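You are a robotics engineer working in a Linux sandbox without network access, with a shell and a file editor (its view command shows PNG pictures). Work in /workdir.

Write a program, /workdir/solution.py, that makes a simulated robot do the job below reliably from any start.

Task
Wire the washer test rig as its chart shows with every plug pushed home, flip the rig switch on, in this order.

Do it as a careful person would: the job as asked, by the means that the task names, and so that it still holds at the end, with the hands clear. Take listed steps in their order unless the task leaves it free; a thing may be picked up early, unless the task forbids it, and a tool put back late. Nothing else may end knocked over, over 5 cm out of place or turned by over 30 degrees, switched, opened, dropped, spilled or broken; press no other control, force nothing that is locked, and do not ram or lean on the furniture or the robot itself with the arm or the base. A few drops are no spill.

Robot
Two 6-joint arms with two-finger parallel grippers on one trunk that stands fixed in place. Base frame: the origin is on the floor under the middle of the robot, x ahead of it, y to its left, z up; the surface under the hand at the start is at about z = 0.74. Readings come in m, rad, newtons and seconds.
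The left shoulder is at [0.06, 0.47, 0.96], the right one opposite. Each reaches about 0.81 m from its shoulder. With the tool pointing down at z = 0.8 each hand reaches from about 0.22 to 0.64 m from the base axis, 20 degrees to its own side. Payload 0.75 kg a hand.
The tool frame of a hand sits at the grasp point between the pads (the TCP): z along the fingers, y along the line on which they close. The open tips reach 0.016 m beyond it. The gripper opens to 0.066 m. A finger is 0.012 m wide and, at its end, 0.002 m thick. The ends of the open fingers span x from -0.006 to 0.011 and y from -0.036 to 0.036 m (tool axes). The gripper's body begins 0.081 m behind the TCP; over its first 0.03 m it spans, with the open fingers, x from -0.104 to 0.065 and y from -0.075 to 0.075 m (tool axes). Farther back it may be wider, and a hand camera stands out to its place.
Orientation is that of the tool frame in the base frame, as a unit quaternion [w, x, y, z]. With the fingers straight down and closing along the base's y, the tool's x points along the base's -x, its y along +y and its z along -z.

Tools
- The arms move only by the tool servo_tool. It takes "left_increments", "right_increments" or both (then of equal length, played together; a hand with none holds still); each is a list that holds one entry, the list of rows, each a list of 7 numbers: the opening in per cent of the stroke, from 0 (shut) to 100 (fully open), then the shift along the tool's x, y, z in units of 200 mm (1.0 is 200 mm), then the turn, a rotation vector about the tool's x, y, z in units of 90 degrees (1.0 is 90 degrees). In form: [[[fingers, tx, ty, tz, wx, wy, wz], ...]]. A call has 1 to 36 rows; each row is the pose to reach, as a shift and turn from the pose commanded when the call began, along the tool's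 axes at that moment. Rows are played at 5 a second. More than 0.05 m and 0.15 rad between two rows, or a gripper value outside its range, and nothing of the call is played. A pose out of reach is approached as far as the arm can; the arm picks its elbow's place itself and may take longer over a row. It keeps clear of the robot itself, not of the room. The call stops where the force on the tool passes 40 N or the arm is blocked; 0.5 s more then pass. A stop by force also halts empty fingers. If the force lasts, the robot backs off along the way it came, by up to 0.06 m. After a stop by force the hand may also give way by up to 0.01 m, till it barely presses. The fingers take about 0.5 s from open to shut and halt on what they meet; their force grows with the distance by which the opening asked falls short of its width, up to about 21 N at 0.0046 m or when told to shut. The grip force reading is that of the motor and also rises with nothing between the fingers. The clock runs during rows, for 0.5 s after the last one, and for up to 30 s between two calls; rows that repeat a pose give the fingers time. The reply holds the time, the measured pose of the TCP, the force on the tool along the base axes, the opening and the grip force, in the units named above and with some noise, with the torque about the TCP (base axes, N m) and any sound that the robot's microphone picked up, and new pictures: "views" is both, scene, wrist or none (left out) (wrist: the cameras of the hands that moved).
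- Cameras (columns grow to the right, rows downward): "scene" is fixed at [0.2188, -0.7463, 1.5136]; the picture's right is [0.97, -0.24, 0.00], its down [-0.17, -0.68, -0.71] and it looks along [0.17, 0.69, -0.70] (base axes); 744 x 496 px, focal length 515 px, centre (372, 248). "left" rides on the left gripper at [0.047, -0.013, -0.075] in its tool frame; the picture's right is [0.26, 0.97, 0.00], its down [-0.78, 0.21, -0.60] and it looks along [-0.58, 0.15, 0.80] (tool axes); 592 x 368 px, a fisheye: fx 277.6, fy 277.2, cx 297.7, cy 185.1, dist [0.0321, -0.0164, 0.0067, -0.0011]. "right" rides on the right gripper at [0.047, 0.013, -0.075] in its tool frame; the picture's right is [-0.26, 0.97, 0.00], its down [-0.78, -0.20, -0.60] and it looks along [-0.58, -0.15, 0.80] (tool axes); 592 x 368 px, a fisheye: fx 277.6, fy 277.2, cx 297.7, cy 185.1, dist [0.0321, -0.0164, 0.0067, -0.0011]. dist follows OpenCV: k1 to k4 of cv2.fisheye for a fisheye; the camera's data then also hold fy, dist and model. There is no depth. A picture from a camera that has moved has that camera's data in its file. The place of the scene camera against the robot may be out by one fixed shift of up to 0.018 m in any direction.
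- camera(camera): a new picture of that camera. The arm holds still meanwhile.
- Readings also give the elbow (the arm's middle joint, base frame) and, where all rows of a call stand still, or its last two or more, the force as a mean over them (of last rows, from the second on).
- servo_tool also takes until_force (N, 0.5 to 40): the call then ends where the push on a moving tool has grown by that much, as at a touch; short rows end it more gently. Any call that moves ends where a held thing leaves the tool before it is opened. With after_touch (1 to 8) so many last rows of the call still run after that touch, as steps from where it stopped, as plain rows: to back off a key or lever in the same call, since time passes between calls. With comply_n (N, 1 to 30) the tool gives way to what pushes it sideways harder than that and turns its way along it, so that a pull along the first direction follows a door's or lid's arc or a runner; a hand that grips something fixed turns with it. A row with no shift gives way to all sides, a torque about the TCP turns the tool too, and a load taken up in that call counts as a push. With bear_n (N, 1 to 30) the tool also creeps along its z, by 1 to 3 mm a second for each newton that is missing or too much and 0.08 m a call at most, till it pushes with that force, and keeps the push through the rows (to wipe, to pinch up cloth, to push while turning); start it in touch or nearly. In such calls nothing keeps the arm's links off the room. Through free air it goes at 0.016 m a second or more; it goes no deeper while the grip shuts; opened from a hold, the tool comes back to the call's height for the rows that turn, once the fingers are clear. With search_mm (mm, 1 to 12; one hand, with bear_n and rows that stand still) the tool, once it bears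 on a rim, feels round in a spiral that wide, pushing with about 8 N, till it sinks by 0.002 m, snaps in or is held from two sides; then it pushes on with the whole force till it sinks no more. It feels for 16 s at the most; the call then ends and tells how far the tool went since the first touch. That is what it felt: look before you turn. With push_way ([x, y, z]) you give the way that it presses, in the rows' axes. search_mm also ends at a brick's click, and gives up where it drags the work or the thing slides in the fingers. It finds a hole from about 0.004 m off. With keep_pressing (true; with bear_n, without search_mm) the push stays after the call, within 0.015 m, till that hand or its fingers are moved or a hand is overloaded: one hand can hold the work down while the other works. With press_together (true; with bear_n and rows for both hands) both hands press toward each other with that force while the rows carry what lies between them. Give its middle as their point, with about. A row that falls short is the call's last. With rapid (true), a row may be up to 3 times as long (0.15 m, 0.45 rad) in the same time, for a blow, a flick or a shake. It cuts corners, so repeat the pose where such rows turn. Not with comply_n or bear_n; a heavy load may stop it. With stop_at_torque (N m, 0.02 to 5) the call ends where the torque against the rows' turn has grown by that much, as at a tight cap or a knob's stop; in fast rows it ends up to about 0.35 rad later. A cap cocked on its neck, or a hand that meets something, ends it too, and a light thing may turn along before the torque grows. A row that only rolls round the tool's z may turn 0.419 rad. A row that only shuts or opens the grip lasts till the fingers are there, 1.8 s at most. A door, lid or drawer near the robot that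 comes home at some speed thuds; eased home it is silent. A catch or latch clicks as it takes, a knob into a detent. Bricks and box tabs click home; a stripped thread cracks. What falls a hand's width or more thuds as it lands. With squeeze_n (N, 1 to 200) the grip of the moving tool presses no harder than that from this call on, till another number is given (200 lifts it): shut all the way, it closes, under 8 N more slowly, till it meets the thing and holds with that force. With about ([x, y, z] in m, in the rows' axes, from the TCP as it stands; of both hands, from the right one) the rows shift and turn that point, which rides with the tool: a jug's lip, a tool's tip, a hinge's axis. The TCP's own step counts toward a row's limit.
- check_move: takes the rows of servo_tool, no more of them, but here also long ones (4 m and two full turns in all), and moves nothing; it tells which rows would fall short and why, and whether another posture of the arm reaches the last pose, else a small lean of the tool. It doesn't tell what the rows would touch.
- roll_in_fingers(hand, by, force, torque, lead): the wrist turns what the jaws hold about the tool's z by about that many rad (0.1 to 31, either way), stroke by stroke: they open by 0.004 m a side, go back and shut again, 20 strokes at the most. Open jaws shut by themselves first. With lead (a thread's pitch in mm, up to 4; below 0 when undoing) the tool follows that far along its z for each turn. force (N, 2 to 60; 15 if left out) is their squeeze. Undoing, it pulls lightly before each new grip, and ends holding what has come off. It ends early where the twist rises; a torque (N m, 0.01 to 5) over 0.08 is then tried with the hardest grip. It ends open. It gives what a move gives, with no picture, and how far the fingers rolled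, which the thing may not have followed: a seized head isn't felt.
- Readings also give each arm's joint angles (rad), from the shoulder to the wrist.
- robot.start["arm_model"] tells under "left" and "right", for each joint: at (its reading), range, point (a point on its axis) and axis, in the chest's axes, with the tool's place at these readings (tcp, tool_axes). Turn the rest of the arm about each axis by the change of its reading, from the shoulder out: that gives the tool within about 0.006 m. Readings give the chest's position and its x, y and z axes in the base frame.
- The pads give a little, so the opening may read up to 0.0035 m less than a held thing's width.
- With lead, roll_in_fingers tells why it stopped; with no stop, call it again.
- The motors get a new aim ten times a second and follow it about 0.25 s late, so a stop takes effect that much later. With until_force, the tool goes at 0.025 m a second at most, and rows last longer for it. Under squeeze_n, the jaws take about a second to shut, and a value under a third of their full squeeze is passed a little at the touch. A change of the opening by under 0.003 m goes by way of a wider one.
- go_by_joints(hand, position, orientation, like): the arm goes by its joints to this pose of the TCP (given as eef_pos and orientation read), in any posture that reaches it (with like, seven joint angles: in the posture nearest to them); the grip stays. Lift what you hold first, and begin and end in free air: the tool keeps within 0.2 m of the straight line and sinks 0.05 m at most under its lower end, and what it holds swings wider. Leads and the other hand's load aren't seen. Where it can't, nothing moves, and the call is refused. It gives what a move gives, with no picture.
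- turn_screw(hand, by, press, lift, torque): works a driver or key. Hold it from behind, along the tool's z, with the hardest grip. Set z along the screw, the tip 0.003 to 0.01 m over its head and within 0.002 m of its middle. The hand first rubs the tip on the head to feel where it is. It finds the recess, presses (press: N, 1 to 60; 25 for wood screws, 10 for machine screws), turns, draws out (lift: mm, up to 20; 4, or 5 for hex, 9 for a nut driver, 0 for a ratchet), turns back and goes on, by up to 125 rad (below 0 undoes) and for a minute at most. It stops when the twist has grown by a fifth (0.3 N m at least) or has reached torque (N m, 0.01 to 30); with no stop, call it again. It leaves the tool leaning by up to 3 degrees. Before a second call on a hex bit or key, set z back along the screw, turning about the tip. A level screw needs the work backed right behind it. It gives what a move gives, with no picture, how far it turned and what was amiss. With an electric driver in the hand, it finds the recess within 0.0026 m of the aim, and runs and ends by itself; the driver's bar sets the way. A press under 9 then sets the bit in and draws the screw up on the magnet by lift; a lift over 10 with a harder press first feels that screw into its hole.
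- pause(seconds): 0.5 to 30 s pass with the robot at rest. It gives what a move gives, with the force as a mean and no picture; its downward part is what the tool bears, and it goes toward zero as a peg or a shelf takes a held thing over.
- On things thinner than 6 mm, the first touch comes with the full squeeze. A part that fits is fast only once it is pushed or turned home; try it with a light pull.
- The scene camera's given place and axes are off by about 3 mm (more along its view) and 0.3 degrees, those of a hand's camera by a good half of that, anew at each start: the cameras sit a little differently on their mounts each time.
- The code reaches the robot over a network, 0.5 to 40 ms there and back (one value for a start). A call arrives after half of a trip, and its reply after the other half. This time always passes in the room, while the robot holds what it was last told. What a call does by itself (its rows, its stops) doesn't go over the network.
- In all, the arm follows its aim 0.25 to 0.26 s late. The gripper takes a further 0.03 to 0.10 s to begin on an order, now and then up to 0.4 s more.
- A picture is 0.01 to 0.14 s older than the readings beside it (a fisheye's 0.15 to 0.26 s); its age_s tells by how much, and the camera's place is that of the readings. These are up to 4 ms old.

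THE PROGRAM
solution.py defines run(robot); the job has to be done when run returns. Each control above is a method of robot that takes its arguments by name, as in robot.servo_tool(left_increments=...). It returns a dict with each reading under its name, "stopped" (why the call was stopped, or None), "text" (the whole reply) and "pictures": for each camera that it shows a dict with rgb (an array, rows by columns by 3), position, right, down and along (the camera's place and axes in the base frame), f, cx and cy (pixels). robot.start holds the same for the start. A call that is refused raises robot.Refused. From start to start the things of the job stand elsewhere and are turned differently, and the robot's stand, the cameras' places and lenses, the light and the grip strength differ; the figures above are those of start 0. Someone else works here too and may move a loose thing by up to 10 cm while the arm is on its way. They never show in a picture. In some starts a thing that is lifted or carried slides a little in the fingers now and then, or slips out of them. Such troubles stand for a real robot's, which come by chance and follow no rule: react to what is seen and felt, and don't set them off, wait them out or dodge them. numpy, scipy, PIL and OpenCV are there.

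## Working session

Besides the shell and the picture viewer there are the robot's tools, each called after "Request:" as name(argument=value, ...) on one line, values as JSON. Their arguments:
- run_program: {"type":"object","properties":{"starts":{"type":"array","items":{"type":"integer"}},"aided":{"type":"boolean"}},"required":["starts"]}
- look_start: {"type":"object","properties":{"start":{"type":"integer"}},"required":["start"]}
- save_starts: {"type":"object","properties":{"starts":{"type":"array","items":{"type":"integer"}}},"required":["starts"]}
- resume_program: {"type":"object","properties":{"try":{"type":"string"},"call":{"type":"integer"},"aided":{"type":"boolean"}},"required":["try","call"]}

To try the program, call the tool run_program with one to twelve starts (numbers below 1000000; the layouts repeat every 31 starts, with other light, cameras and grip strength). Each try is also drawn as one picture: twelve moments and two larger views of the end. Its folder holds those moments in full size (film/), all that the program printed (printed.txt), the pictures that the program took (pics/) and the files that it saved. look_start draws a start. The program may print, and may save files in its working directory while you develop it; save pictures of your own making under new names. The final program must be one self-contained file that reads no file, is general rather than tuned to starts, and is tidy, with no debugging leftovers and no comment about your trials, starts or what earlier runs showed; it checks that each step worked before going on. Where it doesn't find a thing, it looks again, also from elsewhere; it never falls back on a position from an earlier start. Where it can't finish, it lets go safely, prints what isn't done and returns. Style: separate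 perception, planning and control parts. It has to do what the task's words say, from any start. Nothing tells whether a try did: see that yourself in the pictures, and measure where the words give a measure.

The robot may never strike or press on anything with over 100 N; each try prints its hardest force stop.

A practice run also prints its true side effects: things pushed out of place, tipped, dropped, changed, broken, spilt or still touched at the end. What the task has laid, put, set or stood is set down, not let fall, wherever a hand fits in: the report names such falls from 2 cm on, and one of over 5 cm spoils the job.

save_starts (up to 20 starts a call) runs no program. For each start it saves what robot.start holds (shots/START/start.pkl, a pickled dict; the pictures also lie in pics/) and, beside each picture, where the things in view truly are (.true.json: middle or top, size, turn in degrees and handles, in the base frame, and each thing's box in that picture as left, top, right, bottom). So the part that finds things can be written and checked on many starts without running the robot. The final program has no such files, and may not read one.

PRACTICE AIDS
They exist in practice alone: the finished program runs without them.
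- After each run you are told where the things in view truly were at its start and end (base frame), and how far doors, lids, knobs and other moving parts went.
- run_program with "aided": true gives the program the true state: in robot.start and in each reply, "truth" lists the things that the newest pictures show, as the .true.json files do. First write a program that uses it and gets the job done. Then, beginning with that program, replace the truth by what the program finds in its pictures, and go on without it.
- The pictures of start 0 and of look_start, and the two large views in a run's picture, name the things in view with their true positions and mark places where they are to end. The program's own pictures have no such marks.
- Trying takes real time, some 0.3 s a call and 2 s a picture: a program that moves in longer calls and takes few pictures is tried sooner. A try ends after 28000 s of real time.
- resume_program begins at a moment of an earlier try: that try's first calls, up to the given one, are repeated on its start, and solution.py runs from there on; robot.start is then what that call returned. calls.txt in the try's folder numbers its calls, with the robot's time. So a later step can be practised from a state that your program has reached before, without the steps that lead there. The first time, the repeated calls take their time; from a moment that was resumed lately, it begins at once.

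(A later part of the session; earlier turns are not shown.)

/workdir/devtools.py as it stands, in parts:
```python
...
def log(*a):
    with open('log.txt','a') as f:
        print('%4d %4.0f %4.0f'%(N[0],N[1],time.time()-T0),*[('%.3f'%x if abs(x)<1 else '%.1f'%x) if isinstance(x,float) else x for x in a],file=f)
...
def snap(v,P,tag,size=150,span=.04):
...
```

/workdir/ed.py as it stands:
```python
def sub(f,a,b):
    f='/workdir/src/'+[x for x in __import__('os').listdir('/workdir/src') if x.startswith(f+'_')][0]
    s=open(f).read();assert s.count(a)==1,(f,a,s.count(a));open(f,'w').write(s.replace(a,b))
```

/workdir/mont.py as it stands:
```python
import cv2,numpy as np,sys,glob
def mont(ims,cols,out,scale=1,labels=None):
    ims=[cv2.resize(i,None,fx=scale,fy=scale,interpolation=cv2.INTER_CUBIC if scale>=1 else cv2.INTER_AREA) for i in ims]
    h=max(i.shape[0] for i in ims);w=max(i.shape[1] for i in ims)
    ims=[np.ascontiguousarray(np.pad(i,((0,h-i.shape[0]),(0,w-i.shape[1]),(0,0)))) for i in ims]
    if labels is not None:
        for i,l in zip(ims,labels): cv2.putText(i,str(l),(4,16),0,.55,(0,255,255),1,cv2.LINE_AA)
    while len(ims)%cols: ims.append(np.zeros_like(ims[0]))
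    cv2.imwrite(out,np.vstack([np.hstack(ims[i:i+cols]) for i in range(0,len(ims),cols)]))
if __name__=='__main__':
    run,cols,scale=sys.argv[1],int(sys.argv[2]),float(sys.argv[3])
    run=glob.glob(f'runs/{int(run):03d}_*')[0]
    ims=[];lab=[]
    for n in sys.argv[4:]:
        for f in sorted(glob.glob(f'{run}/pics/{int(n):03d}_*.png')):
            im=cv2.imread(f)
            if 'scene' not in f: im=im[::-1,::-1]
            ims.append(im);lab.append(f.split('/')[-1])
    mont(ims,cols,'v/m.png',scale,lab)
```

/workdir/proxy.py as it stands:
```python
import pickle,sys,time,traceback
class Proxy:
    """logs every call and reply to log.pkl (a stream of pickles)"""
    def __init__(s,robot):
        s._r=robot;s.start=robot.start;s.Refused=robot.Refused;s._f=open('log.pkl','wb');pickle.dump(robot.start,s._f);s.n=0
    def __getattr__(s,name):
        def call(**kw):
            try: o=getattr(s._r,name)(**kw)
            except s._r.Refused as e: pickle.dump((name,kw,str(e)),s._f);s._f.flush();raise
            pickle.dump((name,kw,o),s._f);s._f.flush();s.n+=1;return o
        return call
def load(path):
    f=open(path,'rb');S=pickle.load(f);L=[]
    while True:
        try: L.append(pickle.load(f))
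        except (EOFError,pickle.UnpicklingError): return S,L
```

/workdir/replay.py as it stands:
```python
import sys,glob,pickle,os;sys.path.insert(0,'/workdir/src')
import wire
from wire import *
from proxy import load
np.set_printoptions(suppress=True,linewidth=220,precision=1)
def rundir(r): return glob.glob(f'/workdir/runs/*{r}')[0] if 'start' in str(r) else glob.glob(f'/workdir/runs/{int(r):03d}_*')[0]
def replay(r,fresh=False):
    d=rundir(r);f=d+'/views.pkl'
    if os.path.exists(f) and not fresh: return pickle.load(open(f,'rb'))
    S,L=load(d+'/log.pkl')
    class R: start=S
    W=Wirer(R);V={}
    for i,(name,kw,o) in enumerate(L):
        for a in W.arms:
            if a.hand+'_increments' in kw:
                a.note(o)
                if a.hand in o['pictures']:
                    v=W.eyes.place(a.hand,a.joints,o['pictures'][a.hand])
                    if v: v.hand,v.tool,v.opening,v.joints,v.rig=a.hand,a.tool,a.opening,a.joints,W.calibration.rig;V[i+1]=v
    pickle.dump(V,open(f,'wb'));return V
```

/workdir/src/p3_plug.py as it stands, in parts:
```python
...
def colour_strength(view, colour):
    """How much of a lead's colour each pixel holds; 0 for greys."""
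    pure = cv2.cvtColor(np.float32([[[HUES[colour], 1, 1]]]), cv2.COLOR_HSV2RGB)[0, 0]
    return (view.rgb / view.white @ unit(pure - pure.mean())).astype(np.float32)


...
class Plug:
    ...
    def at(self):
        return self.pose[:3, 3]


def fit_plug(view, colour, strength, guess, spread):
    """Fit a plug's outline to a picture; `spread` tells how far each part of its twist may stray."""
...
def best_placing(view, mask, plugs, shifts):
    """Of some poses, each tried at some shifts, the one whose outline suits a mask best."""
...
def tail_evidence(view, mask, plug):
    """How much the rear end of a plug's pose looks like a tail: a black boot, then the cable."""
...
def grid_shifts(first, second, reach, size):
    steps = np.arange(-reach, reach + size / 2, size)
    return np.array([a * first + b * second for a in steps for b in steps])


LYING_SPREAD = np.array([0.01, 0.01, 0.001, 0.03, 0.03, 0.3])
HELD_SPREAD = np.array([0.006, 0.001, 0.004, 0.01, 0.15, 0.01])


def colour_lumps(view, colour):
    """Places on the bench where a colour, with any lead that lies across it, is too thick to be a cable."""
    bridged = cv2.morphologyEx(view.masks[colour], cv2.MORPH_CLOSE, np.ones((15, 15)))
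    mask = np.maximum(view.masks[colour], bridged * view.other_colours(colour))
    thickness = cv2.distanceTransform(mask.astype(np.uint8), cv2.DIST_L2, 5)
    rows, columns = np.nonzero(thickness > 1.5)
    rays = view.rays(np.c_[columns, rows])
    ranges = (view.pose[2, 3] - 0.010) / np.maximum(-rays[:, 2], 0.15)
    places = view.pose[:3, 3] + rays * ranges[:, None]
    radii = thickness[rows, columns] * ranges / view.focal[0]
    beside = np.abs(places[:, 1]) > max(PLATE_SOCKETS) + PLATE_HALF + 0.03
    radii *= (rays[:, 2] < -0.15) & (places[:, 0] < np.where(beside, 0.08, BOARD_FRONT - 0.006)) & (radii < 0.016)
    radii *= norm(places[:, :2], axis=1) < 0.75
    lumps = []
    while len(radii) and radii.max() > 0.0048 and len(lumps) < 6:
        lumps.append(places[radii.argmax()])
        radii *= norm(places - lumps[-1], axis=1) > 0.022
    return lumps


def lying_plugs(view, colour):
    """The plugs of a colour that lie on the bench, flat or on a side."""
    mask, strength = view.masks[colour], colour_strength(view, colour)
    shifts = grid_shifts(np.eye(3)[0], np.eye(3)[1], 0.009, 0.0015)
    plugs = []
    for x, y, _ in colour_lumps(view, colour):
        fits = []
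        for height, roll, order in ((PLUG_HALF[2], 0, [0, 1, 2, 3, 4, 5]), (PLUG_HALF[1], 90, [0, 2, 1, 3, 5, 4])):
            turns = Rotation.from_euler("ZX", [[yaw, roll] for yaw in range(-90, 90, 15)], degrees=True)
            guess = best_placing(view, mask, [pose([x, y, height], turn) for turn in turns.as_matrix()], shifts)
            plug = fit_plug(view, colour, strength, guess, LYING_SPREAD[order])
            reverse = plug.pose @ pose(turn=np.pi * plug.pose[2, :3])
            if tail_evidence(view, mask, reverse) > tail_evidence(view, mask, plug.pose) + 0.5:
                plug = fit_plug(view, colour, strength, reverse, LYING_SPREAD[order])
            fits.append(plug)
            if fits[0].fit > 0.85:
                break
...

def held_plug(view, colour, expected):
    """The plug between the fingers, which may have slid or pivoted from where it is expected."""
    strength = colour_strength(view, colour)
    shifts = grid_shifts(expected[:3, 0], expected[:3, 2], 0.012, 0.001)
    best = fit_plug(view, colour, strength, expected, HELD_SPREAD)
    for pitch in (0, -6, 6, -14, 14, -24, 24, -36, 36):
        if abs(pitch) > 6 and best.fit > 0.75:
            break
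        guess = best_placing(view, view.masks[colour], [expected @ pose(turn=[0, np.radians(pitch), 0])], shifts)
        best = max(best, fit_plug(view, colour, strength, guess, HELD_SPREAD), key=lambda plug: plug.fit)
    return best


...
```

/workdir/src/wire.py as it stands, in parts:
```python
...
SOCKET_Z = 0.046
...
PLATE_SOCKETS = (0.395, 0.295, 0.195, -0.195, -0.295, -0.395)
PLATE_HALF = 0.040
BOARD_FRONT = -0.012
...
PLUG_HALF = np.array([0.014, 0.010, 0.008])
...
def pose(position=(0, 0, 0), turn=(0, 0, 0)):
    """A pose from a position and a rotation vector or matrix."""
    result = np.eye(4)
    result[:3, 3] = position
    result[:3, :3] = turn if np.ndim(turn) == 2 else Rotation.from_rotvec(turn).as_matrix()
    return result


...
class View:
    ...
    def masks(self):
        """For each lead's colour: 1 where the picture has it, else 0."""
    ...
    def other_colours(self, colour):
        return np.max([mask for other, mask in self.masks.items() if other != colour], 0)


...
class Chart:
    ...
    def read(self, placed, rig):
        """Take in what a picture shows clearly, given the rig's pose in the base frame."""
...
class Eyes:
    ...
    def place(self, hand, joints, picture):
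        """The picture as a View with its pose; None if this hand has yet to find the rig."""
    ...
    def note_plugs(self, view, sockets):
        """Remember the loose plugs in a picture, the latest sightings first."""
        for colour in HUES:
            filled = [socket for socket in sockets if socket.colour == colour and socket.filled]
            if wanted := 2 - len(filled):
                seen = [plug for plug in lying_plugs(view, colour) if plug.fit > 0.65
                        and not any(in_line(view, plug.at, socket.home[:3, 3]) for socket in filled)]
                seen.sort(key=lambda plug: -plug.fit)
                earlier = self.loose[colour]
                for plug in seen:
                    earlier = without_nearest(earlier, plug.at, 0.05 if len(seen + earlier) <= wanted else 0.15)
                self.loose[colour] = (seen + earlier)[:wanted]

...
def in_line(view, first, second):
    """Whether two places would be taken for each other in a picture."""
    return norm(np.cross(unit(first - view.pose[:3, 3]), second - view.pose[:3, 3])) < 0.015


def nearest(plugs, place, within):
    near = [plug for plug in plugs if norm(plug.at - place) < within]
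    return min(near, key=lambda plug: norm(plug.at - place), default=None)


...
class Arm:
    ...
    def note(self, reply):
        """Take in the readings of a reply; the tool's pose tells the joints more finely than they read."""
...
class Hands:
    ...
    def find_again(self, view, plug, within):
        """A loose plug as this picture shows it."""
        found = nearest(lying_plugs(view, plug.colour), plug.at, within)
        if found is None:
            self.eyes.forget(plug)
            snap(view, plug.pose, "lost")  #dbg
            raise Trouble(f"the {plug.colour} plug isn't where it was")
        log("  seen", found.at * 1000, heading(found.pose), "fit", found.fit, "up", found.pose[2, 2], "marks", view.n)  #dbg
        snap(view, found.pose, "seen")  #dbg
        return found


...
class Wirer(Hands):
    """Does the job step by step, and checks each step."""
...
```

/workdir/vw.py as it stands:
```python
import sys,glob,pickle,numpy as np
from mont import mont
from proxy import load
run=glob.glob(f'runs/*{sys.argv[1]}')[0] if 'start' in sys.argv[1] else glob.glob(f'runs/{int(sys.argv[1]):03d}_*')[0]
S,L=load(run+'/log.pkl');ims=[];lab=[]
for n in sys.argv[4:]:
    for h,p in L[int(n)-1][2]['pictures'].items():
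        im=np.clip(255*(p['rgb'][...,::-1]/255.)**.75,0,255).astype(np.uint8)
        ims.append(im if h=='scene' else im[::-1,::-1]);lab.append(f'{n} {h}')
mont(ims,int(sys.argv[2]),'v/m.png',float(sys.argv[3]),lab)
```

Request:
run_program(starts=[124,96,99,101,103,104,106,107])

```text
start 124: the program ran to its end; ended at 373 s after 208 calls; force stops 0; side effects: none; picture: runs/020_start124/film.png
truly, at the start (base frame, m): blue lead middle [0.305, 0.26, 0.743]; blue plug middle [0.398, 0.042, 0.748], turned -100.0 degrees; blue plug middle [0.464, 0.437, 0.748], turned -100.0 degrees; green lead middle [0.333, 0.226, 0.743]; green plug middle [0.456, 0.101, 0.748], turned -80.0 degrees; green plug middle [0.404, 0.387, 0.748], turned -80.0 degrees; red lead middle [0.362, 0.227, 0.743]; red plug middle [0.452, 0.158, 0.748], turned -75.0 degrees; red plug middle [0.405, 0.331, 0.748], turned -75.0 degrees; yellow lead middle [0.379, -0.247, 0.744]; yellow plug middle [0.452, -0.163, 0.748], turned -94.0 degrees; yellow plug middle [0.447, -0.335, 0.748], turned -90.0 degrees; orange lead middle [0.379, -0.245, 0.744]; orange plug middle [0.472, -0.099, 0.748], turned -88.0 degrees; orange plug middle [0.481, -0.389, 0.748], turned -91.0 degrees; purple lead middle [0.299, -0.266, 0.742]
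truly, at the end (base frame, m): blue lead middle [0.382, 0.249, 0.754]; blue plug middle [0.526, 0.11, 0.786], turned -90.0 degrees; blue plug middle [0.526, 0.395, 0.786], turned -90.0 degrees; green lead middle [0.437, 0.134, 0.764]; green plug middle [0.525, -0.022, 0.786], turned -90.0 degrees; green plug middle [0.525, 0.295, 0.786], turned -90.0 degrees; red lead middle [0.45, 0.133, 0.771]; red plug middle [0.526, 0.066, 0.786], turned -90.0 degrees; red plug middle [0.526, 0.195, 0.786], turned -90.0 degrees; yellow lead middle [0.447, -0.149, 0.766]; yellow plug middle [0.526, -0.11, 0.786], turned -90.0 degrees; yellow plug middle [0.526, -0.195, 0.786], turned -90.0 degrees; orange lead middle [0.427, -0.197, 0.76]; orange plug middle [0.526, -0.066, 0.786], turned -90.0 degrees; orange plug middle [0.526, -0.295, 0.786], turned -90.0 degrees; purple lead middle [0.4, -0.188, 0.754]
Done: every plug is home and the rig is switched on.

start 96: the program ran to its end; ended at 361 s after 202 calls; force stops 0; side effects: none; picture: runs/020_start96/film.png
truly, at the start (base frame, m): blue lead middle [0.269, 0.199, 0.743]; blue plug middle [0.403, 0.003, 0.748], turned -88.0 degrees; blue plug middle [0.392, 0.403, 0.748], turned -88.0 degrees; green lead middle [0.283, 0.201, 0.743]; green plug middle [0.361, 0.044, 0.748], turned -96.0 degrees; green plug middle [0.398, 0.331, 0.748], turned -97.0 degrees; red lead middle [0.304, 0.177, 0.743]; red plug middle [0.399, 0.116, 0.748], turned -70.0 degrees; red plug middle [0.339, 0.285, 0.748], turned -70.0 degrees; yellow lead middle [0.321, -0.273, 0.743]; yellow plug middle [0.406, -0.198, 0.748], turned -101.0 degrees; yellow plug middle [0.372, -0.374, 0.748], turned -101.0 degrees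; orange lead middle [0.298, -0.309, 0.743]; orange plug middle [0.373, -0.151, 0.748], turned -81.0 degrees; orange plug middle [0.417, -0.438, 0.748], turned -81.0 degrees; purple lead middle [0.256, -0.292, 0.743]
truly, at the end (base frame, m): blue lead middle [0.327, 0.204, 0.753]; blue plug middle [0.476, 0.06, 0.785], turned -90.0 degrees; blue plug middle [0.476, 0.345, 0.786], turned -90.0 degrees; green lead middle [0.387, 0.089, 0.769]; green plug middle [0.476, -0.072, 0.786], turned -91.0 degrees; green plug middle [0.475, 0.245, 0.786], turned -91.0 degrees; red lead middle [0.399, 0.079, 0.772]; red plug middle [0.476, 0.016, 0.786], turned -90.0 degrees; red plug middle [0.476, 0.145, 0.786], turned -90.0 degrees; yellow lead middle [0.396, -0.202, 0.77]; yellow plug middle [0.476, -0.16, 0.786], turned -90.0 degrees; yellow plug middle [0.476, -0.245, 0.786], turned -90.0 degrees; orange lead middle [0.368, -0.229, 0.76]; orange plug middle [0.476, -0.116, 0.786], turned -90.0 degrees; orange plug middle [0.476, -0.345, 0.786], turned -89.0 degrees; purple lead middle [0.35, -0.234, 0.754]
Done: every plug is home and the rig is switched on.

start 99: the program ran to its end; ended at 434 s after 252 calls; force stops 0; side effects: none; picture: runs/020_start99/film.png
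truly, at the start (base frame, m): blue lead middle [0.253, 0.26, 0.708]; blue plug middle [0.406, 0.085, 0.748], turned -84.0 degrees; blue plug middle [0.332, 0.479, 0.748], turned -79.0 degrees; green lead middle [0.311, 0.278, 0.743]; green plug middle [0.402, 0.128, 0.748], turned -93.0 degrees; green plug middle [0.417, 0.418, 0.748], turned -93.0 degrees; red lead middle [0.394, 0.232, 0.743]; red plug middle [0.479, 0.156, 0.748], turned -79.0 degrees; red plug middle [0.445, 0.333, 0.748], turned -79.0 degrees; yellow lead middle [0.36, -0.186, 0.745]; yellow plug middle [0.446, -0.122, 0.748], turned -110.0 degrees; yellow plug middle [0.407, -0.289, 0.748], turned -103.0 degrees; orange lead middle [0.357, -0.189, 0.743]; orange plug middle [0.478, -0.057, 0.748], turned -94.0 degrees; orange plug middle [0.431, -0.343, 0.748], turned -96.0 degrees; purple lead middle [0.289, -0.198, 0.741]
truly, at the end (base frame, m): blue lead middle [0.379, 0.294, 0.754]; blue plug middle [0.526, 0.16, 0.786], turned -90.0 degrees; blue plug middle [0.525, 0.445, 0.786], turned -90.0 degrees; green lead middle [0.434, 0.197, 0.766]; green plug middle [0.525, 0.029, 0.786], turned -93.0 degrees; green plug middle [0.525, 0.345, 0.786], turned -90.0 degrees; red lead middle [0.45, 0.181, 0.767]; red plug middle [0.526, 0.116, 0.786], turned -90.0 degrees; red plug middle [0.525, 0.245, 0.785], turned -91.0 degrees; yellow lead middle [0.445, -0.102, 0.769]; yellow plug middle [0.526, -0.059, 0.786], turned -90.0 degrees; yellow plug middle [0.525, -0.145, 0.786], turned -90.0 degrees; orange lead middle [0.417, -0.128, 0.759]; orange plug middle [0.526, -0.015, 0.785], turned -91.0 degrees; orange plug middle [0.526, -0.244, 0.786], turned -91.0 degrees; purple lead middle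 [0.399, -0.136, 0.755]
Setback: the fingers didn't get hold of the BLUE plug.
Done: every plug is home and the rig is switched on.

start 101: the program ran to its end; ended at 419 s after 234 calls; force stops 0; side effects: none; picture: runs/020_start101/film.png
truly, at the start (base frame, m): blue lead middle [0.306, 0.178, 0.743]; blue plug middle [0.421, -0.026, 0.748], turned -93.0 degrees; blue plug middle [0.434, 0.373, 0.748], turned -91.0 degrees; green lead middle [0.286, 0.18, 0.744]; green plug middle [0.377, 0.035, 0.748], turned -90.0 degrees; green plug middle [0.395, 0.323, 0.748], turned -88.0 degrees; red lead middle [0.338, 0.184, 0.743]; red plug middle [0.394, 0.085, 0.748], turned -98.0 degrees; red plug middle [0.418, 0.264, 0.748], turned -98.0 degrees; yellow lead middle [0.317, -0.259, 0.745]; yellow plug middle [0.419, -0.206, 0.748], turned -115.0 degrees; yellow plug middle [0.336, -0.375, 0.748], turned -121.0 degrees; orange lead middle [0.316, -0.271, 0.743]; orange plug middle [0.408, -0.123, 0.748], turned -87.0 degrees; orange plug middle [0.421, -0.412, 0.748], turned -87.0 degrees; purple lead middle [0.294, -0.285, 0.743]
truly, at the end (base frame, m): blue lead middle [0.394, 0.123, 0.764]; blue plug middle [0.475, 0.059, 0.786], turned -86.0 degrees; blue plug middle [0.475, 0.344, 0.786], turned -86.0 degrees; green lead middle [0.388, 0.089, 0.759]; green plug middle [0.475, -0.072, 0.786], turned -91.0 degrees; green plug middle [0.476, 0.245, 0.785], turned -90.0 degrees; red lead middle [0.399, 0.081, 0.772]; red plug middle [0.476, 0.016, 0.786], turned -90.0 degrees; red plug middle [0.476, 0.145, 0.786], turned -90.0 degrees; yellow lead middle [0.395, -0.203, 0.77]; yellow plug middle [0.475, -0.16, 0.786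], turned -91.0 degrees; yellow plug middle [0.475, -0.245, 0.786], turned -90.0 degrees; orange lead middle [0.368, -0.229, 0.76]; orange plug middle [0.476, -0.116, 0.786], turned -90.0 degrees; orange plug middle [0.476, -0.345, 0.786], turned -90.0 degrees; purple lead middle [0.351, -0.24, 0.753]
Setback: the GREEN plug isn't where it was.
Done: every plug is home and the rig is switched on.

start 103: the program ran to its end; ended at 380 s after 214 calls; force stops 0; side effects: none; picture: runs/020_start103/film.png
truly, at the start (base frame, m): blue lead middle [0.281, 0.135, 0.725]; blue plug middle [0.424, -0.052, 0.748], turned -87.0 degrees; blue plug middle [0.391, 0.347, 0.748], turned -83.0 degrees; green lead middle [0.327, 0.124, 0.743]; green plug middle [0.444, -0.007, 0.748], turned -82.0 degrees; green plug middle [0.405, 0.281, 0.748], turned -82.0 degrees; red lead middle [0.401, 0.189, 0.743]; red plug middle [0.458, 0.093, 0.748], turned -98.0 degrees; red plug middle [0.483, 0.271, 0.748], turned -98.0 degrees; yellow lead middle [0.298, -0.261, 0.746]; yellow plug middle [0.369, -0.167, 0.748], turned -85.0 degrees; yellow plug middle [0.368, -0.345, 0.749], turned -84.0 degrees; orange lead middle [0.322, -0.276, 0.743]; orange plug middle [0.349, -0.103, 0.748], turned -65.0 degrees; orange plug middle [0.472, -0.366, 0.748], turned -62.0 degrees; purple lead middle [0.346, -0.336, 0.743]
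truly, at the end (base frame, m): blue lead middle [0.378, 0.147, 0.754]; blue plug middle [0.526, 0.01, 0.786], turned -89.0 degrees; blue plug middle [0.526, 0.295, 0.786], turned -90.0 degrees; green lead middle [0.434, 0.035, 0.767]; green plug middle [0.526, -0.122, 0.786], turned -90.0 degrees; green plug middle [0.526, 0.195, 0.786], turned -89.0 degrees; red lead middle [0.448, 0.027, 0.773]; red plug middle [0.526, -0.034, 0.786], turned -90.0 degrees; red plug middle [0.526, 0.095, 0.786], turned -90.0 degrees; yellow lead middle [0.445, -0.253, 0.77]; yellow plug middle [0.526, -0.21, 0.786], turned -90.0 degrees; yellow plug middle [0.526, -0.295, 0.786], turned -90.0 degrees; orange lead middle [0.416, -0.28, 0.761]; orange plug middle [0.526, -0.166, 0.786], turned -90.0 degrees; orange plug middle [0.525, -0.395, 0.786], turned -90.0 degrees; purple lead middle [0.404, -0.293, 0.754]
Setback: the RED plug isn't where it was.
Done: every plug is home and the rig is switched on.

start 104: the program ran to its end; ended at 410 s after 230 calls; force stops 0; side effects: none; picture: runs/020_start104/film.png
truly, at the start (base frame, m): blue lead middle [0.286, 0.168, 0.743]; blue plug middle [0.432, -0.02, 0.748], turned -85.0 degrees; blue plug middle [0.395, 0.379, 0.748], turned -85.0 degrees; green lead middle [0.219, 0.158, 0.735]; green plug middle [0.326, 0.021, 0.748], turned -85.0 degrees; green plug middle [0.305, 0.31, 0.748], turned -86.0 degrees; red lead middle [0.322, 0.155, 0.743]; red plug middle [0.395, 0.068, 0.748], turned -88.0 degrees; red plug middle [0.388, 0.247, 0.748], turned -88.0 degrees; yellow lead middle [0.279, -0.256, 0.744]; yellow plug middle [0.342, -0.162, 0.748], turned -87.0 degrees; yellow plug middle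 [0.354, -0.342, 0.748], turned -87.0 degrees; orange lead middle [0.328, -0.287, 0.744]; orange plug middle [0.43, -0.156, 0.748], turned -89.0 degrees; orange plug middle [0.434, -0.446, 0.748], turned -89.0 degrees; purple lead middle [0.285, -0.303, 0.743]
truly, at the end (base frame, m): blue lead middle [0.334, 0.18, 0.754]; blue plug middle [0.476, 0.06, 0.786], turned -90.0 degrees; blue plug middle [0.475, 0.345, 0.786], turned -89.0 degrees; green lead middle [0.385, 0.085, 0.766]; green plug middle [0.476, -0.072, 0.786], turned -90.0 degrees; green plug middle [0.476, 0.245, 0.786], turned -90.0 degrees; red lead middle [0.4, 0.081, 0.768]; red plug middle [0.475, 0.016, 0.786], turned -90.0 degrees; red plug middle [0.476, 0.145, 0.786], turned -90.0 degrees; yellow lead middle [0.405, -0.177, 0.774]; yellow plug middle [0.476, -0.16, 0.786], turned -91.0 degrees; yellow plug middle [0.476, -0.245, 0.786], turned -90.0 degrees; orange lead middle [0.363, -0.242, 0.76]; orange plug middle [0.476, -0.116, 0.786], turned -90.0 degrees; orange plug middle [0.475, -0.345, 0.786], turned -90.0 degrees; purple lead middle [0.346, -0.231, 0.755]
Done: every plug is home and the rig is switched on.

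start 106: the program ran to its end; ended at 389 s after 224 calls; force stops 0; side effects: none; picture: runs/020_start106/film.png
truly, at the start (base frame, m): blue lead middle [0.247, 0.269, 0.708]; blue plug middle [0.379, 0.08, 0.749], turned -89.0 degrees; blue plug middle [0.348, 0.477, 0.748], turned -85.0 degrees; green lead middle [0.27, 0.254, 0.737]; green plug middle [0.387, 0.124, 0.748], turned -82.0 degrees; green plug middle [0.347, 0.412, 0.748], turned -82.0 degrees; red lead middle [0.414, 0.322, 0.743]; red plug middle [0.485, 0.234, 0.748], turned -89.0 degrees; red plug middle [0.481, 0.414, 0.748], turned -89.0 degrees; yellow lead middle [0.357, -0.15, 0.743]; yellow plug middle [0.452, -0.089, 0.748], turned -110.0 degrees; yellow plug middle [0.391, -0.259, 0.748], turned -110.0 degrees; orange lead middle [0.289, -0.202, 0.743]; orange plug middle [0.347, -0.036, 0.748], turned -75.0 degrees; orange plug middle [0.421, -0.317, 0.748], turned -75.0 degrees; purple lead middle [0.338, -0.19, 0.743]
truly, at the end (base frame, m): blue lead middle [0.376, 0.298, 0.755]; blue plug middle [0.526, 0.16, 0.786], turned -90.0 degrees; blue plug middle [0.525, 0.445, 0.787], turned -89.0 degrees; green lead middle [0.438, 0.187, 0.763]; green plug middle [0.526, 0.028, 0.786], turned -90.0 degrees; green plug middle [0.526, 0.345, 0.786], turned -90.0 degrees; red lead middle [0.449, 0.181, 0.772]; red plug middle [0.526, 0.116, 0.786], turned -90.0 degrees; red plug middle [0.526, 0.245, 0.786], turned -90.0 degrees; yellow lead middle [0.446, -0.103, 0.772]; yellow plug middle [0.526, -0.06, 0.786], turned -90.0 degrees; yellow plug middle [0.526, -0.145, 0.787], turned -90.0 degrees; orange lead middle [0.417, -0.13, 0.759]; orange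 plug middle [0.526, -0.016, 0.786], turned -90.0 degrees; orange plug middle [0.526, -0.245, 0.786], turned -90.0 degrees; purple lead middle [0.403, -0.138, 0.754]
Done: every plug is home and the rig is switched on.

start 107: the program ran to its end; ended at 378 s after 206 calls; force stops 0; side effects: none; picture: runs/020_start107/film.png
truly, at the start (base frame, m): blue lead middle [0.239, 0.207, 0.742]; blue plug middle [0.336, -0.012, 0.748], turned -102.0 degrees; blue plug middle [0.398, 0.383, 0.748], turned -99.0 degrees; green lead middle [0.257, 0.234, 0.743]; green plug middle [0.301, 0.064, 0.748], turned -114.0 degrees; green plug middle [0.4, 0.334, 0.748], turned -111.0 degrees; red lead middle [0.334, 0.158, 0.743]; red plug middle [0.426, 0.091, 0.748], turned -74.0 degrees; red plug middle [0.375, 0.264, 0.748], turned -74.0 degrees; yellow lead middle [0.337, -0.288, 0.743]; yellow plug middle [0.418, -0.208, 0.748], turned -98.0 degrees; yellow plug middle [0.393, -0.386, 0.748], turned -98.0 degrees; orange lead middle [0.255, -0.236, 0.744]; orange plug middle [0.392, -0.133, 0.748], turned -112.0 degrees; orange plug middle [0.302, -0.409, 0.748], turned -112.0 degrees; purple lead middle [0.282, -0.278, 0.743]
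truly, at the end (base frame, m): blue lead middle [0.364, 0.165, 0.756]; blue plug middle [0.475, 0.059, 0.786], turned -89.0 degrees; blue plug middle [0.476, 0.345, 0.786], turned -90.0 degrees; green lead middle [0.387, 0.09, 0.76]; green plug middle [0.476, -0.072, 0.786], turned -90.0 degrees; green plug middle [0.476, 0.245, 0.786], turned -90.0 degrees; red lead middle [0.399, 0.081, 0.771]; red plug middle [0.477, 0.016, 0.786], turned -90.0 degrees; red plug middle [0.476, 0.145, 0.786], turned -90.0 degrees; yellow lead middle [0.395, -0.202, 0.771]; yellow plug middle [0.476, -0.16, 0.786], turned -90.0 degrees; yellow plug middle [0.475, -0.245, 0.786], turned -90.0 degrees; orange lead middle [0.369, -0.229, 0.76]; orange plug middle [0.476, -0.116, 0.786], turned -90.0 degrees; orange plug middle [0.476, -0.345, 0.786], turned -90.0 degrees; purple lead middle [0.35, -0.241, 0.754]
Done: every plug is home and the rig is switched on.
```

```bash
cd /workdir; sed -i "s/'stroke')/'stroke','drawn')/" summ.py; python3 summ.py 20 | cut -c1-125
```

```text
== runs/020_start101  233  416  487 
   4  | chart 0 0 0.000
  51 YELLOW LEVEL SWITCH | down [-2.6 -1.3 -2.2] [-1.9 -0.9  3.7]
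 109 GREEN D | stroke [-106.1   75.7   19.5] [-118.2   94.5   19.5] [ 2.5 -0.9  0.6] [ -5.1 -15.    1.3]
 116 GREEN D | feed [-0.2  1.8 -3.5] [-17.  -11.    7.1]
 117 GREEN D | feed [-0.1  2.3 -4.2] [-21.6 -15.1   8.4]
 149 RED B | feed [ 2.8 -1.3 -0.6] [-18.3  16.2   5. ]
 191 GREEN INLET VALVE | stroke [-104.1  335.3   19.2] [-93.5 328.1  19.2] [-1.3 -0.2 -0.9] [-5.7  5.2  3.1]
 195 GREEN INLET VALVE | stroke [-100.2  331.5   18. ] [-91.3 327.1  18. ] [-1.4 -0.1  1.3] [-5.6  4.1  1.7]
 199 GREEN INLET VALVE | stroke [-87.5 322.5  17.2] [-108.1  338.7   17.2] [ 0.9 -1.4 -0.3] [ 6.6 -5.9 -4.7]
 200 GREEN INLET VALVE | TROUBLE the GREEN plug isn't where it was
 218 GREEN INLET VALVE | inspect A 0.865 [-2.8 -1.4  1.7 19.4 35.1 67.7]
 219 GREEN INLET VALVE | inspect C 0.766 [ -2.   -0.7   0.7 -31.6 -43.8 -12.5]
 221 GREEN INLET VALVE | inspect F 0.990 [ -1.9   0.4   0.4   5.9  -6.5 -12.2]
  max push 34 near 30 snaps 12
== runs/020_start103  213  378  403 
  45 YELLOW LEVEL SWITCH | stroke [-139.1 -253.2   19.8] [-146.4 -260.    19.8] [1.8 1.6 0.3] [ 6.3  4.4 -5.9]
  48 YELLOW LEVEL SWITCH | down [2.7 1.5 1.9] [-6.2 -1.9  4.7]
  78 ORANGE E | stroke [-193.8   -6.4   18.6] [-184.7  -10.4   18.6] [-0.8  1.   0.7] [-5.6 -6.4  3.4]
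 125 BLUE A | stroke [-110.5   54.    20.3] [-133.    47.4   20.3] [ 0.1 -0.1  0.1] [  8.4 -13.9  -6. ]
 138 BLUE A | seated A 0.939 [ -2.5  -1.    1.2 -10.2  13.6   4.2]
 139 RED B | plan right 6.6 45 0.004 24 [-14.  66.  46.]
 145 RED B | held 0.728 [  7.8  -0.7  -0.2   8.9 -11.3 -24.1] marks 8
 168 RED DOOR LOCK | TROUBLE the RED plug isn't where it was
  max push 31 near 29 snaps 12
== runs/020_start104  229  407  445 
   4  | chart 0 0 0.000
  20 YELLOW F | stroke [-152.4 -112.2   19.4] [-151.4 -102.2   19.4] [ 0.8 -1.1 -0.9] [-4.1 -7.7  2.7]
  24 YELLOW F | stroke [-152.2 -112.    17.9] [-149.2 -121.6   17.9] [1.7 1.6 1.3] [ 3.2  7.6 -6.5]
  28 YELLOW F | stroke [-151.8 -112.    17.1] [-145.1 -119.4   17.1] [2.6 3.3 2.6] [ 3.2  5.7 -2.6]
  32 YELLOW F | stroke [-151.3 -111.9   16.1] [-143.9 -118.7   16.1] [1.7 1.1 2.4] [ 1.5  2.7 -3.5]
  36 YELLOW F | drawn out
 136 ORANGE E | stroke [ -71.1 -106.9   19.2] [-69.5 -94.   19.2] [ 2.4 -1.9  0.3] [-4.6 -9.6  3.6]
 140 ORANGE E | drawn out
 156 ORANGE HEAT SENSOR | held 0.934 [  4.2  -0.7   0.1  -3.7  -5.8 -14. ] marks 3
 168 GREEN D | stroke [-146.3   86.7   18.5] [-143.6   77.    18.5] [1.2 1.4 1.1] [ 3.9 12.7 -4.1]
 172 GREEN D | drawn out
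 216 GREEN INLET VALVE | inspect B 0.942 [ -2.   -0.9   0.8   1.3 -23.8 -14.2]
  max push 29 near 29 snaps 12
== runs/020_start106  223  385  400 
  21 YELLOW F | feed [ 0.4  1.8 -1.9] [-24.1 -19.    7.3]
  22 YELLOW F | feed [ 1.   1.9 -1.7] [-26.4 -21.1   8.8]
  97 RED B | drawn out
 112 RED DOOR LOCK | seen [-105.1  264.2    7.5] 37.3 fit 0.718 up 1.000 marks 7
 138 BLUE DRAIN PUMP | plan left 5.7 0 0 0 [-110.  395.    8.]
 195 ORANGE HEAT SENSOR | stroke [ -89.6 -373.9   19.2] [ -92.  -383.6   19.2] [ 1.4  1.5 -0.1] [ 6.2  4.8 -4.9]
 209 ORANGE HEAT SENSOR | inspect E 0.969 [-2.6  1.   2.   4.   3.8  0.1]
 209 ORANGE HEAT SENSOR | inspect C 0.812 [ -2.7  -0.9   1.  -16.6  -3.1   5.9]
  max push 31 near 31 snaps 12
== runs/020_start107  205  375  389 
 165 BLUE A | drawn out
  max push 31 near 28 snaps 12
== runs/020_start124  207  369  385 
  22 GREEN D | feed [ 3.  -1.  -0.5] [-10.   11.6   4.5]
  29 GREEN D | seated D 0.919 [-2.2 -0.6  0.   3.  -4.5  4.9]
  47 BLUE A | stroke [-147.    43.2   18.7] [-138.    47.6   18.7] [ 0.1 -0.9 -0.3] [-5.2  6.2  2.4]
  51 BLUE A | drawn out
  max push 30 near 27 snaps 12
== runs/020_start96  201  357  386 
 146 RED DOOR LOCK | stroke [-126.2  272.5   19.5] [-117.5  267.7   19.5] [-1.4 -0.6 -0.2] [-5.1  5.7  2.7]
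  max push 31 near 26 snaps 12
== runs/020_start99  251  429  458 
  19 GREEN D | stroke [-143.3   78.7   19.4] [-136.3   85.8   19.4] [ 0.5 -0.2  3.3] [ 4.7 -6.5 -4.8]
  70 BLUE DRAIN PUMP | plan left 5.2 20 0 24 [-14. 395.  46.]
  86 BLUE A | stroke [-135.2   35.    18.9] [-147.5   31.    18.9] [0.3 0.8 1.2] [ 5.  -8.2 -3.9]
  89 BLUE A | down [-1.5 -3.   8.2] [-8.   8.1 13.6]
  91 BLUE A | TROUBLE the fingers didn't get hold of the BLUE plug
  97 BLUE A | stroke [-124.4   37.4   19.2] [-149.3   35.    19.2] [1.6 0.1 2.1] [ 5.2 -8.5 -4. ]
 101 BLUE A | stroke [-138.9   35.8   18. ] [-146.9   29.8   18. ] [1.7 0.4 1.3] [-4.5  8.1  3.7]
 105 BLUE A | stroke [-141.9   35.4   17.6] [-129.1   37.8   17.6] [-0.4 -3.8  2.6] [-6.6  6.   4.3]
 161 ORANGE E | feed [ 2.7  0.6 -1.6] [-15.5 -17.8   4.2]
 209 ORANGE HEAT SENSOR | down [-3.2 -0.7 -0.9] [-7.1 -2.8  4.4]
 236 PURPLE MOTOR | inspect D 0.916 [ -2.1   1.2   0.6  13.3   3.4 -35. ]
 236 PURPLE MOTOR | inspect C 0.844 [-1.9 -0.7  0.9 -1.8 12.8 12.4]
  max push 31 near 39 snaps 12
```

```bash
cd /workdir; grep -E 'wire|order' runs/020_start101/log.txt | cut -c1-5,16-70 | paste - - | cut -c1-110; python3 - <<'EOF'
import re
L=open('runs/020_start101/log.txt').read().splitlines()
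print([l[:4].strip()+':'+l[15:].split()[0] for l in L if l[15:].split()[0] in('seen','held','seated','inspect')])
EOF
```

```text
  15 order cost 1.3	  15 wire BLUE A [-68.2  23.4   7.4] -3.7
  33 order cost 1.2	  33 wire YELLOW F [ -70.9 -156.2    7.5] -23.2
  47 order cost 1.2	  47 wire YELLOW LEVEL SWITCH [-153.7 -324.6    8.1] -31.3
  60 order cost 1.2	  60 wire PURPLE C [-80.4 -27.6   7.4] 3.6
  75 order cost 1.2	  75 wire ORANGE E [-82.2 -72.7   8. ] 3.1
  91 order cost 1.2	  91 wire ORANGE HEAT SENSOR [ -67.9 -363.5    7.8] 3.4
 104 order cost 1.2	 104 wire GREEN D [-109.3   85.7    7.1] -1.6
 126 order cost 0.104	 126 wire PURPLE MOTOR [ -55.4 -426.1    7.9] 0.255
 140 order cost 0.104	 140 wire RED B [-95.8 135.2   8. ] -6.8
 157 order cost 0.000	 157 wire RED DOOR LOCK [-71.1 315.4   7.5] -8.9
 171 order cost 0.000	 171 wire BLUE DRAIN PUMP [-87.5 378.7   7.2] 47.9
 186 order cost 0.000	 186 wire GREEN INLET VALVE [-98.3 334.6   7.1] 36.5
 202 order cost 0.000	 202 wire GREEN INLET VALVE [-127.2  370.9    7.6] 60.4
['17:seen', '18:seen', '24:held', '33:seated', '35:seen', '36:seen', '40:held', '47:seated', '48:seen', '49:seen', '53:held', '60:seated', '61:seen', '62:seen', '66:held', '75:seated', '76:seen', '77:seen', '81:held', '91:seated', '92:seen', '93:seen', '97:held', '104:seated', '105:seen', '106:seen', '110:seen', '114:held', '118:held', '126:seated', '127:seen', '128:seen', '132:held', '140:seated', '142:seen', '143:seen', '147:held', '157:seated', '158:seen', '159:seen', '163:held', '171:seated', '172:seen', '173:seen', '177:held', '186:seated', '187:seen', '188:seen', '192:seen', '196:seen', '203:seen', '204:seen', '208:held', '216:seated', '217:inspect', '217:inspect', '218:inspect', '218:inspect', '219:inspect', '219:inspect', '219:inspect', '221:inspect',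 '221:inspect', '222:inspect', '222:inspect', '223:inspect']
```

```bash
cd /workdir; python3 vw.py 020_start101 4 0.6 105 110 114 127 142 158 172 177 187 196 200 203 217 218 219 221; python3 - <<'EOF'
import cv2,glob,numpy as np
a=cv2.imread('v/m.png');f=sorted(glob.glob('runs/020_start101/film/*'));b=[cv2.resize(cv2.imread(x),(744,496))[130:400,200:555] for x in (f[0],f[6],f[9],f[-1])]
b=np.hstack(b);b=cv2.resize(b,(a.shape[1],b.shape[0]*a.shape[1]//b.shape[1]));cv2.imwrite('v/m.png',np.vstack([a,b]))
EOF
```

```text
(no output)
```

View /workdir/v/m.png

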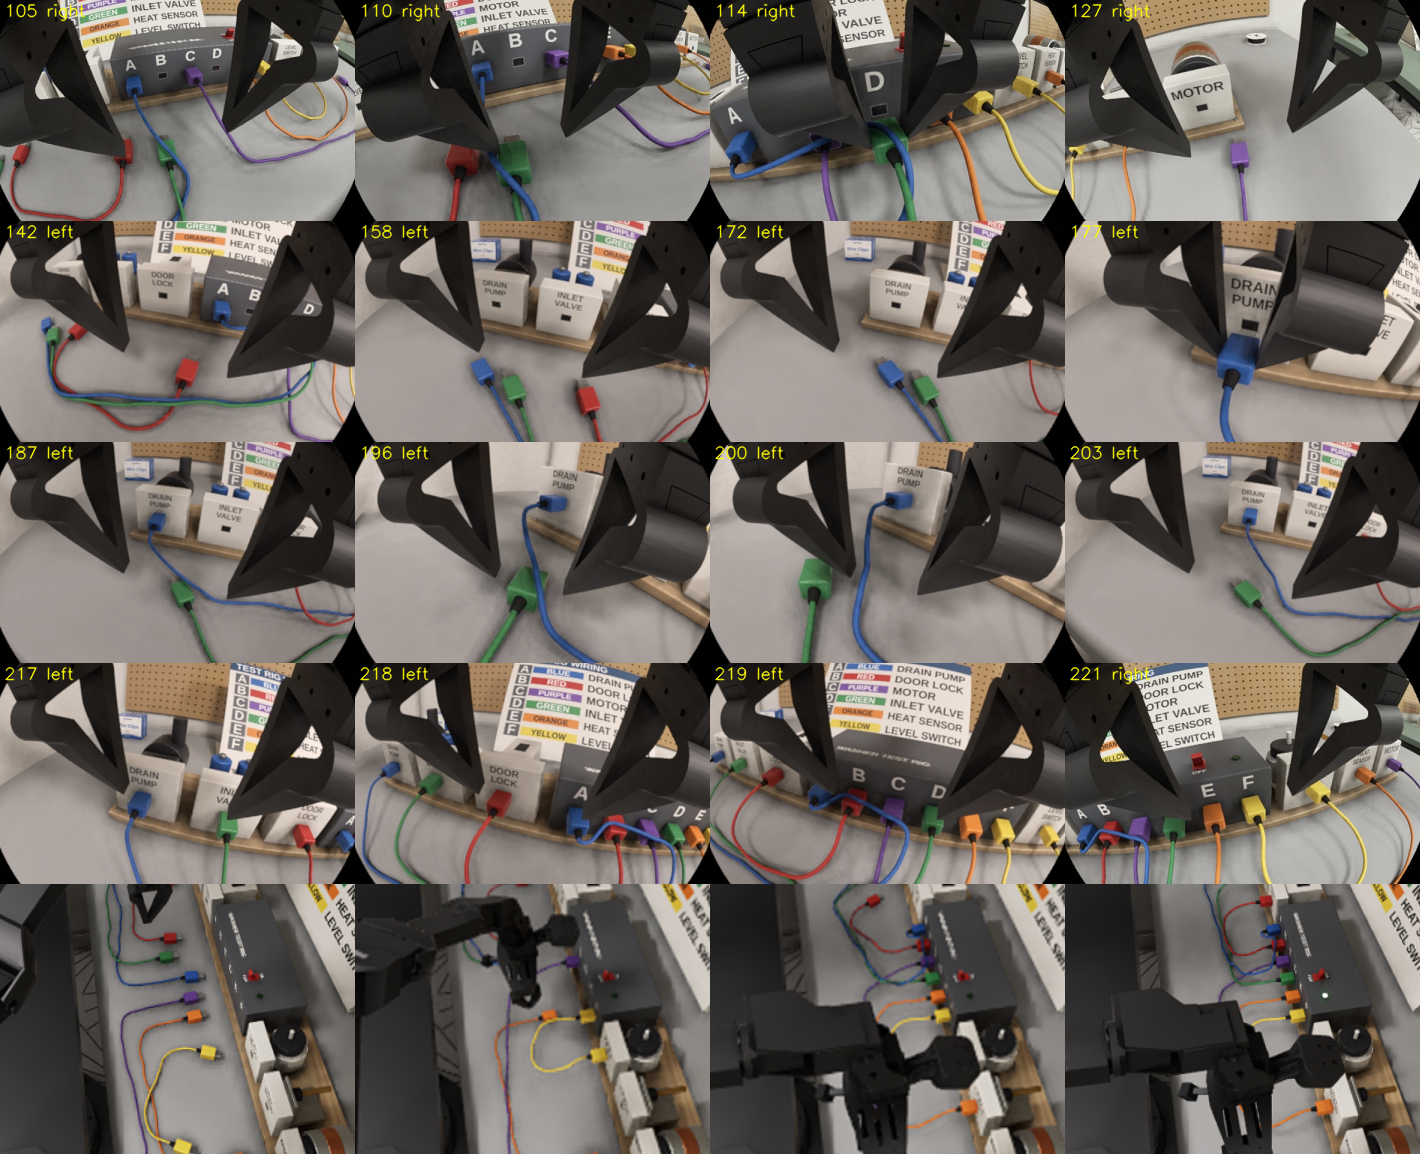

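```bash
cd /workdir; cat > e1.py <<'EOF'
from ed import sub
s=open('src/p3_plug.py').read()
a=s.index('LYING_SPREAD = ');b=s.index('def held_plug(')
new='''LYING_SPREAD = np.array([0.01, 0.01, 0.001, 0.03, 0.03, 0.3])
TUMBLED_SPREAD = np.array([0.01, 0.01, 0.01, 0.3, 0.3, 0.3])
HELD_SPREAD = np.array([0.006, 0.001, 0.004, 0.01, 0.15, 0.01])


def colour_lumps(view, colour, height):
    """Places before the rig, at a height, where a colour with any lead across it is too thick to be a cable."""
    bridged = cv2.morphologyEx(view.masks[colour], cv2.MORPH_CLOSE, np.ones((15, 15)))
    mask = np.maximum(view.masks[colour], bridged * view.other_colours(colour))
    thickness = cv2.distanceTransform(mask.astype(np.uint8), cv2.DIST_L2, 5)
    rows, columns = np.nonzero(thickness > 1.5)
    rays = view.rays(np.c_[columns, rows])
    ranges = (view.pose[2, 3] - height) / np.maximum(-rays[:, 2], 0.15)
    places = view.pose[:3, 3] + rays * ranges[:, None]
    radii = thickness[rows, columns] * ranges / view.focal[0]
    beside = np.abs(places[:, 1]) > max(PLATE_SOCKETS) + PLATE_HALF + 0.03
    radii *= (rays[:, 2] < -0.15) & (places[:, 0] < np.where(beside, 0.08, BOARD_FRONT - 0.006)) & (radii < 0.016)
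    radii *= norm(places[:, :2], axis=1) < 0.75
    lumps = []
    while len(radii) and radii.max() > 0.0048 and len(lumps) < 6:
        lumps.append(places[radii.argmax()])
        radii *= norm(places - lumps[-1], axis=1) > 0.022
    return lumps


def fit_loose_plug(view, colour, places, turns, spread, shift):
    """Fit a plug from the best of some places and turns (yaw, pitch, roll), and tell its tail from its nose."""
    mask, strength = view.masks[colour], colour_strength(view, colour)
    turns = Rotation.from_euler("ZYX", list(turns), degrees=True).as_matrix()
    guess = best_placing(view, mask, [pose(place, turn) for place in places for turn in turns],
                         grid_shifts(*np.eye(3)[:2], 0.009, shift))
    plug = fit_plug(view, colour, strength, guess, spread)
    reverse = plug.pose @ pose(turn=np.pi * np.eye(3)[1 + np.abs(plug.pose[2, 1:3]).argmax()])
    if tail_evidence(view, mask, reverse) > tail_evidence(view, mask, plug.pose) + 0.5:
        return fit_plug(view, colour, strength, reverse, spread)
    return plug


def lying_plug(view, colour, lump):
    """A lump taken for a plug that lies on the bench, flat or on a side."""
    yaws = range(-90, 90, 15)
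    flat = fit_loose_plug(view, colour, [(*lump[:2], PLUG_HALF[2])], itertools.product(yaws, [0], [0]),
                          LYING_SPREAD, 0.0015)
    if flat.fit > 0.85:
        return flat
    on_side = fit_loose_plug(view, colour, [(*lump[:2], PLUG_HALF[1])], itertools.product(yaws, [0], [90]),
                             LYING_SPREAD[[0, 2, 1, 3, 5, 4]], 0.0015)
    return on_side if on_side.fit > flat.fit + 0.15 else flat


def tumbled_plug(view, colour, lump):
    """A lump taken for a plug that leans on something or hangs on another lead."""
    ray = lump - view.pose[:3, 3]
    places = [lump + ray * (height - lump[2]) / ray[2] for height in (0.016, 0.03)]
    turns = itertools.product(range(-80, 100, 20), (-50, -25, 0, 25), (-45, -20, 0, 20, 45, 90))
    guess = fit_loose_plug(view, colour, places, turns, TUMBLED_SPREAD, 0.003)
    return fit_plug(view, colour, colour_strength(view, colour), guess.pose, TUMBLED_SPREAD)


def loose_plugs(view, colour, tumbled=False):
    """The plugs of a colour that lie on the bench; with `tumbled`, also those that have come to rest above it."""
    fits = [lying_plug(view, colour, lump) for lump in colour_lumps(view, colour, 0.010)]
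    for lump in colour_lumps(view, colour, 0.03) if tumbled else ():
        rivals = [plug for plug in fits if in_line(view, plug.at, lump)]
        to_beat = max([plug.fit + 0.12 for plug in rivals] + [0.7])
        if to_beat < 0.92 and (plug := tumbled_plug(view, colour, lump)).fit > to_beat:
            if 0.008 < plug.at[2] < SOCKET_Z and plug.at[0] < -0.02:
                fits = [plug] + [other for other in fits if not any(other is rival for rival in rivals)]
    plugs = []
    for plug in fits:
        if plug.fit > 0.5 and all(norm(plug.at - other.at) > 0.015 for other in plugs):
            plugs.append(plug)
    return plugs


'''
open('src/p3_plug.py','w').write(s[:a]+new+s[b:])
sub('p4','in lying_plugs(view, colour) if','in loose_plugs(view, colour) if')
sub('p7','nearest(lying_plugs(view, plug.colour), plug.at, within)','nearest(loose_plugs(view, plug.colour, tumbled=True), plug.at, within)')
EOF
cp -r src src_v3; python3 e1.py; sh build.sh; cat > an31.py <<'EOF'
from replay import *
import time,gc
from mont import mont
import devtools
def views(r,extra=None):
    S,L=load(rundir(r)+'/log.pkl')
    if extra: L=L[:extra[1]]+load(rundir(extra[0])+'/log.pkl')[1]
    class R: start=S
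    W=Wirer(R)
    for i,(name,kw,o) in enumerate(L):
        for a in W.arms:
            if a.hand+'_increments' in kw:
                a.note(o)
                if a.hand in o['pictures']:
                    v=W.eyes.place(a.hand,a.joints,o['pictures'][a.hand])
                    if v and a.opening>.025: yield i+1,v
def show(p): return f'{p.colour} {p.at*1000} ypr {Rotation.from_matrix(p.pose[:3,:3]).as_euler("ZYX",degrees=True)} fit {p.fit:.2f}'
if __name__=='__main__':
  for n,v in views('015_start93',('018_start93',77)):
    if n>77:
        t=time.time();print(n,[show(p) for p in loose_plugs(v,'RED',True)],time.time()-t,[show(p) for p in loose_plugs(v,'RED')])
EOF
python3 an31.py
```

```text
82 [] 1.256626844406128 []
83 [] 0.6295177936553955 []
```

```bash
cd /workdir; cat > an32.py <<'EOF'
from an31 import *
V={n:v for n,v in views('015_start93',('018_start93',77)) if n>77}
pickle.dump(V,open('hang.pkl','wb'))
for n,v in V.items():
    print(n,v.pose[:3,3]*1000,[l*1000 for l in colour_lumps(v,'RED',.03)])
    for l in colour_lumps(v,'RED',.03):
        p=tumbled_plug(v,'RED',l);print(show(p));devtools.snap(v,p.pose,'t',300)
EOF
python3 an32.py; mv crops.jpg v/c.jpg; python3 -c "
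import cv2;cv2.imwrite('v/m.png',cv2.imread('v/c.jpg')[:,:900])"
```

```text
82 [-135.1   53.5  152.6] [array([-32.1,  52.1,  30. ]), array([-107.9,  252.7,   30. ])]
RED [-19.8  51.6  10.7] ypr [-13.2 -34.6 -12.2] fit 0.62
RED [-110.8  275.5   16. ] ypr [ 80.  25. -45.] fit 0.00
83 [-118.6   54.1  139.8] [array([-37.5,  53.3,  30. ])]
RED [-39.6  53.5  32. ] ypr [-16.1 -26.1   1.3] fit 0.67
```

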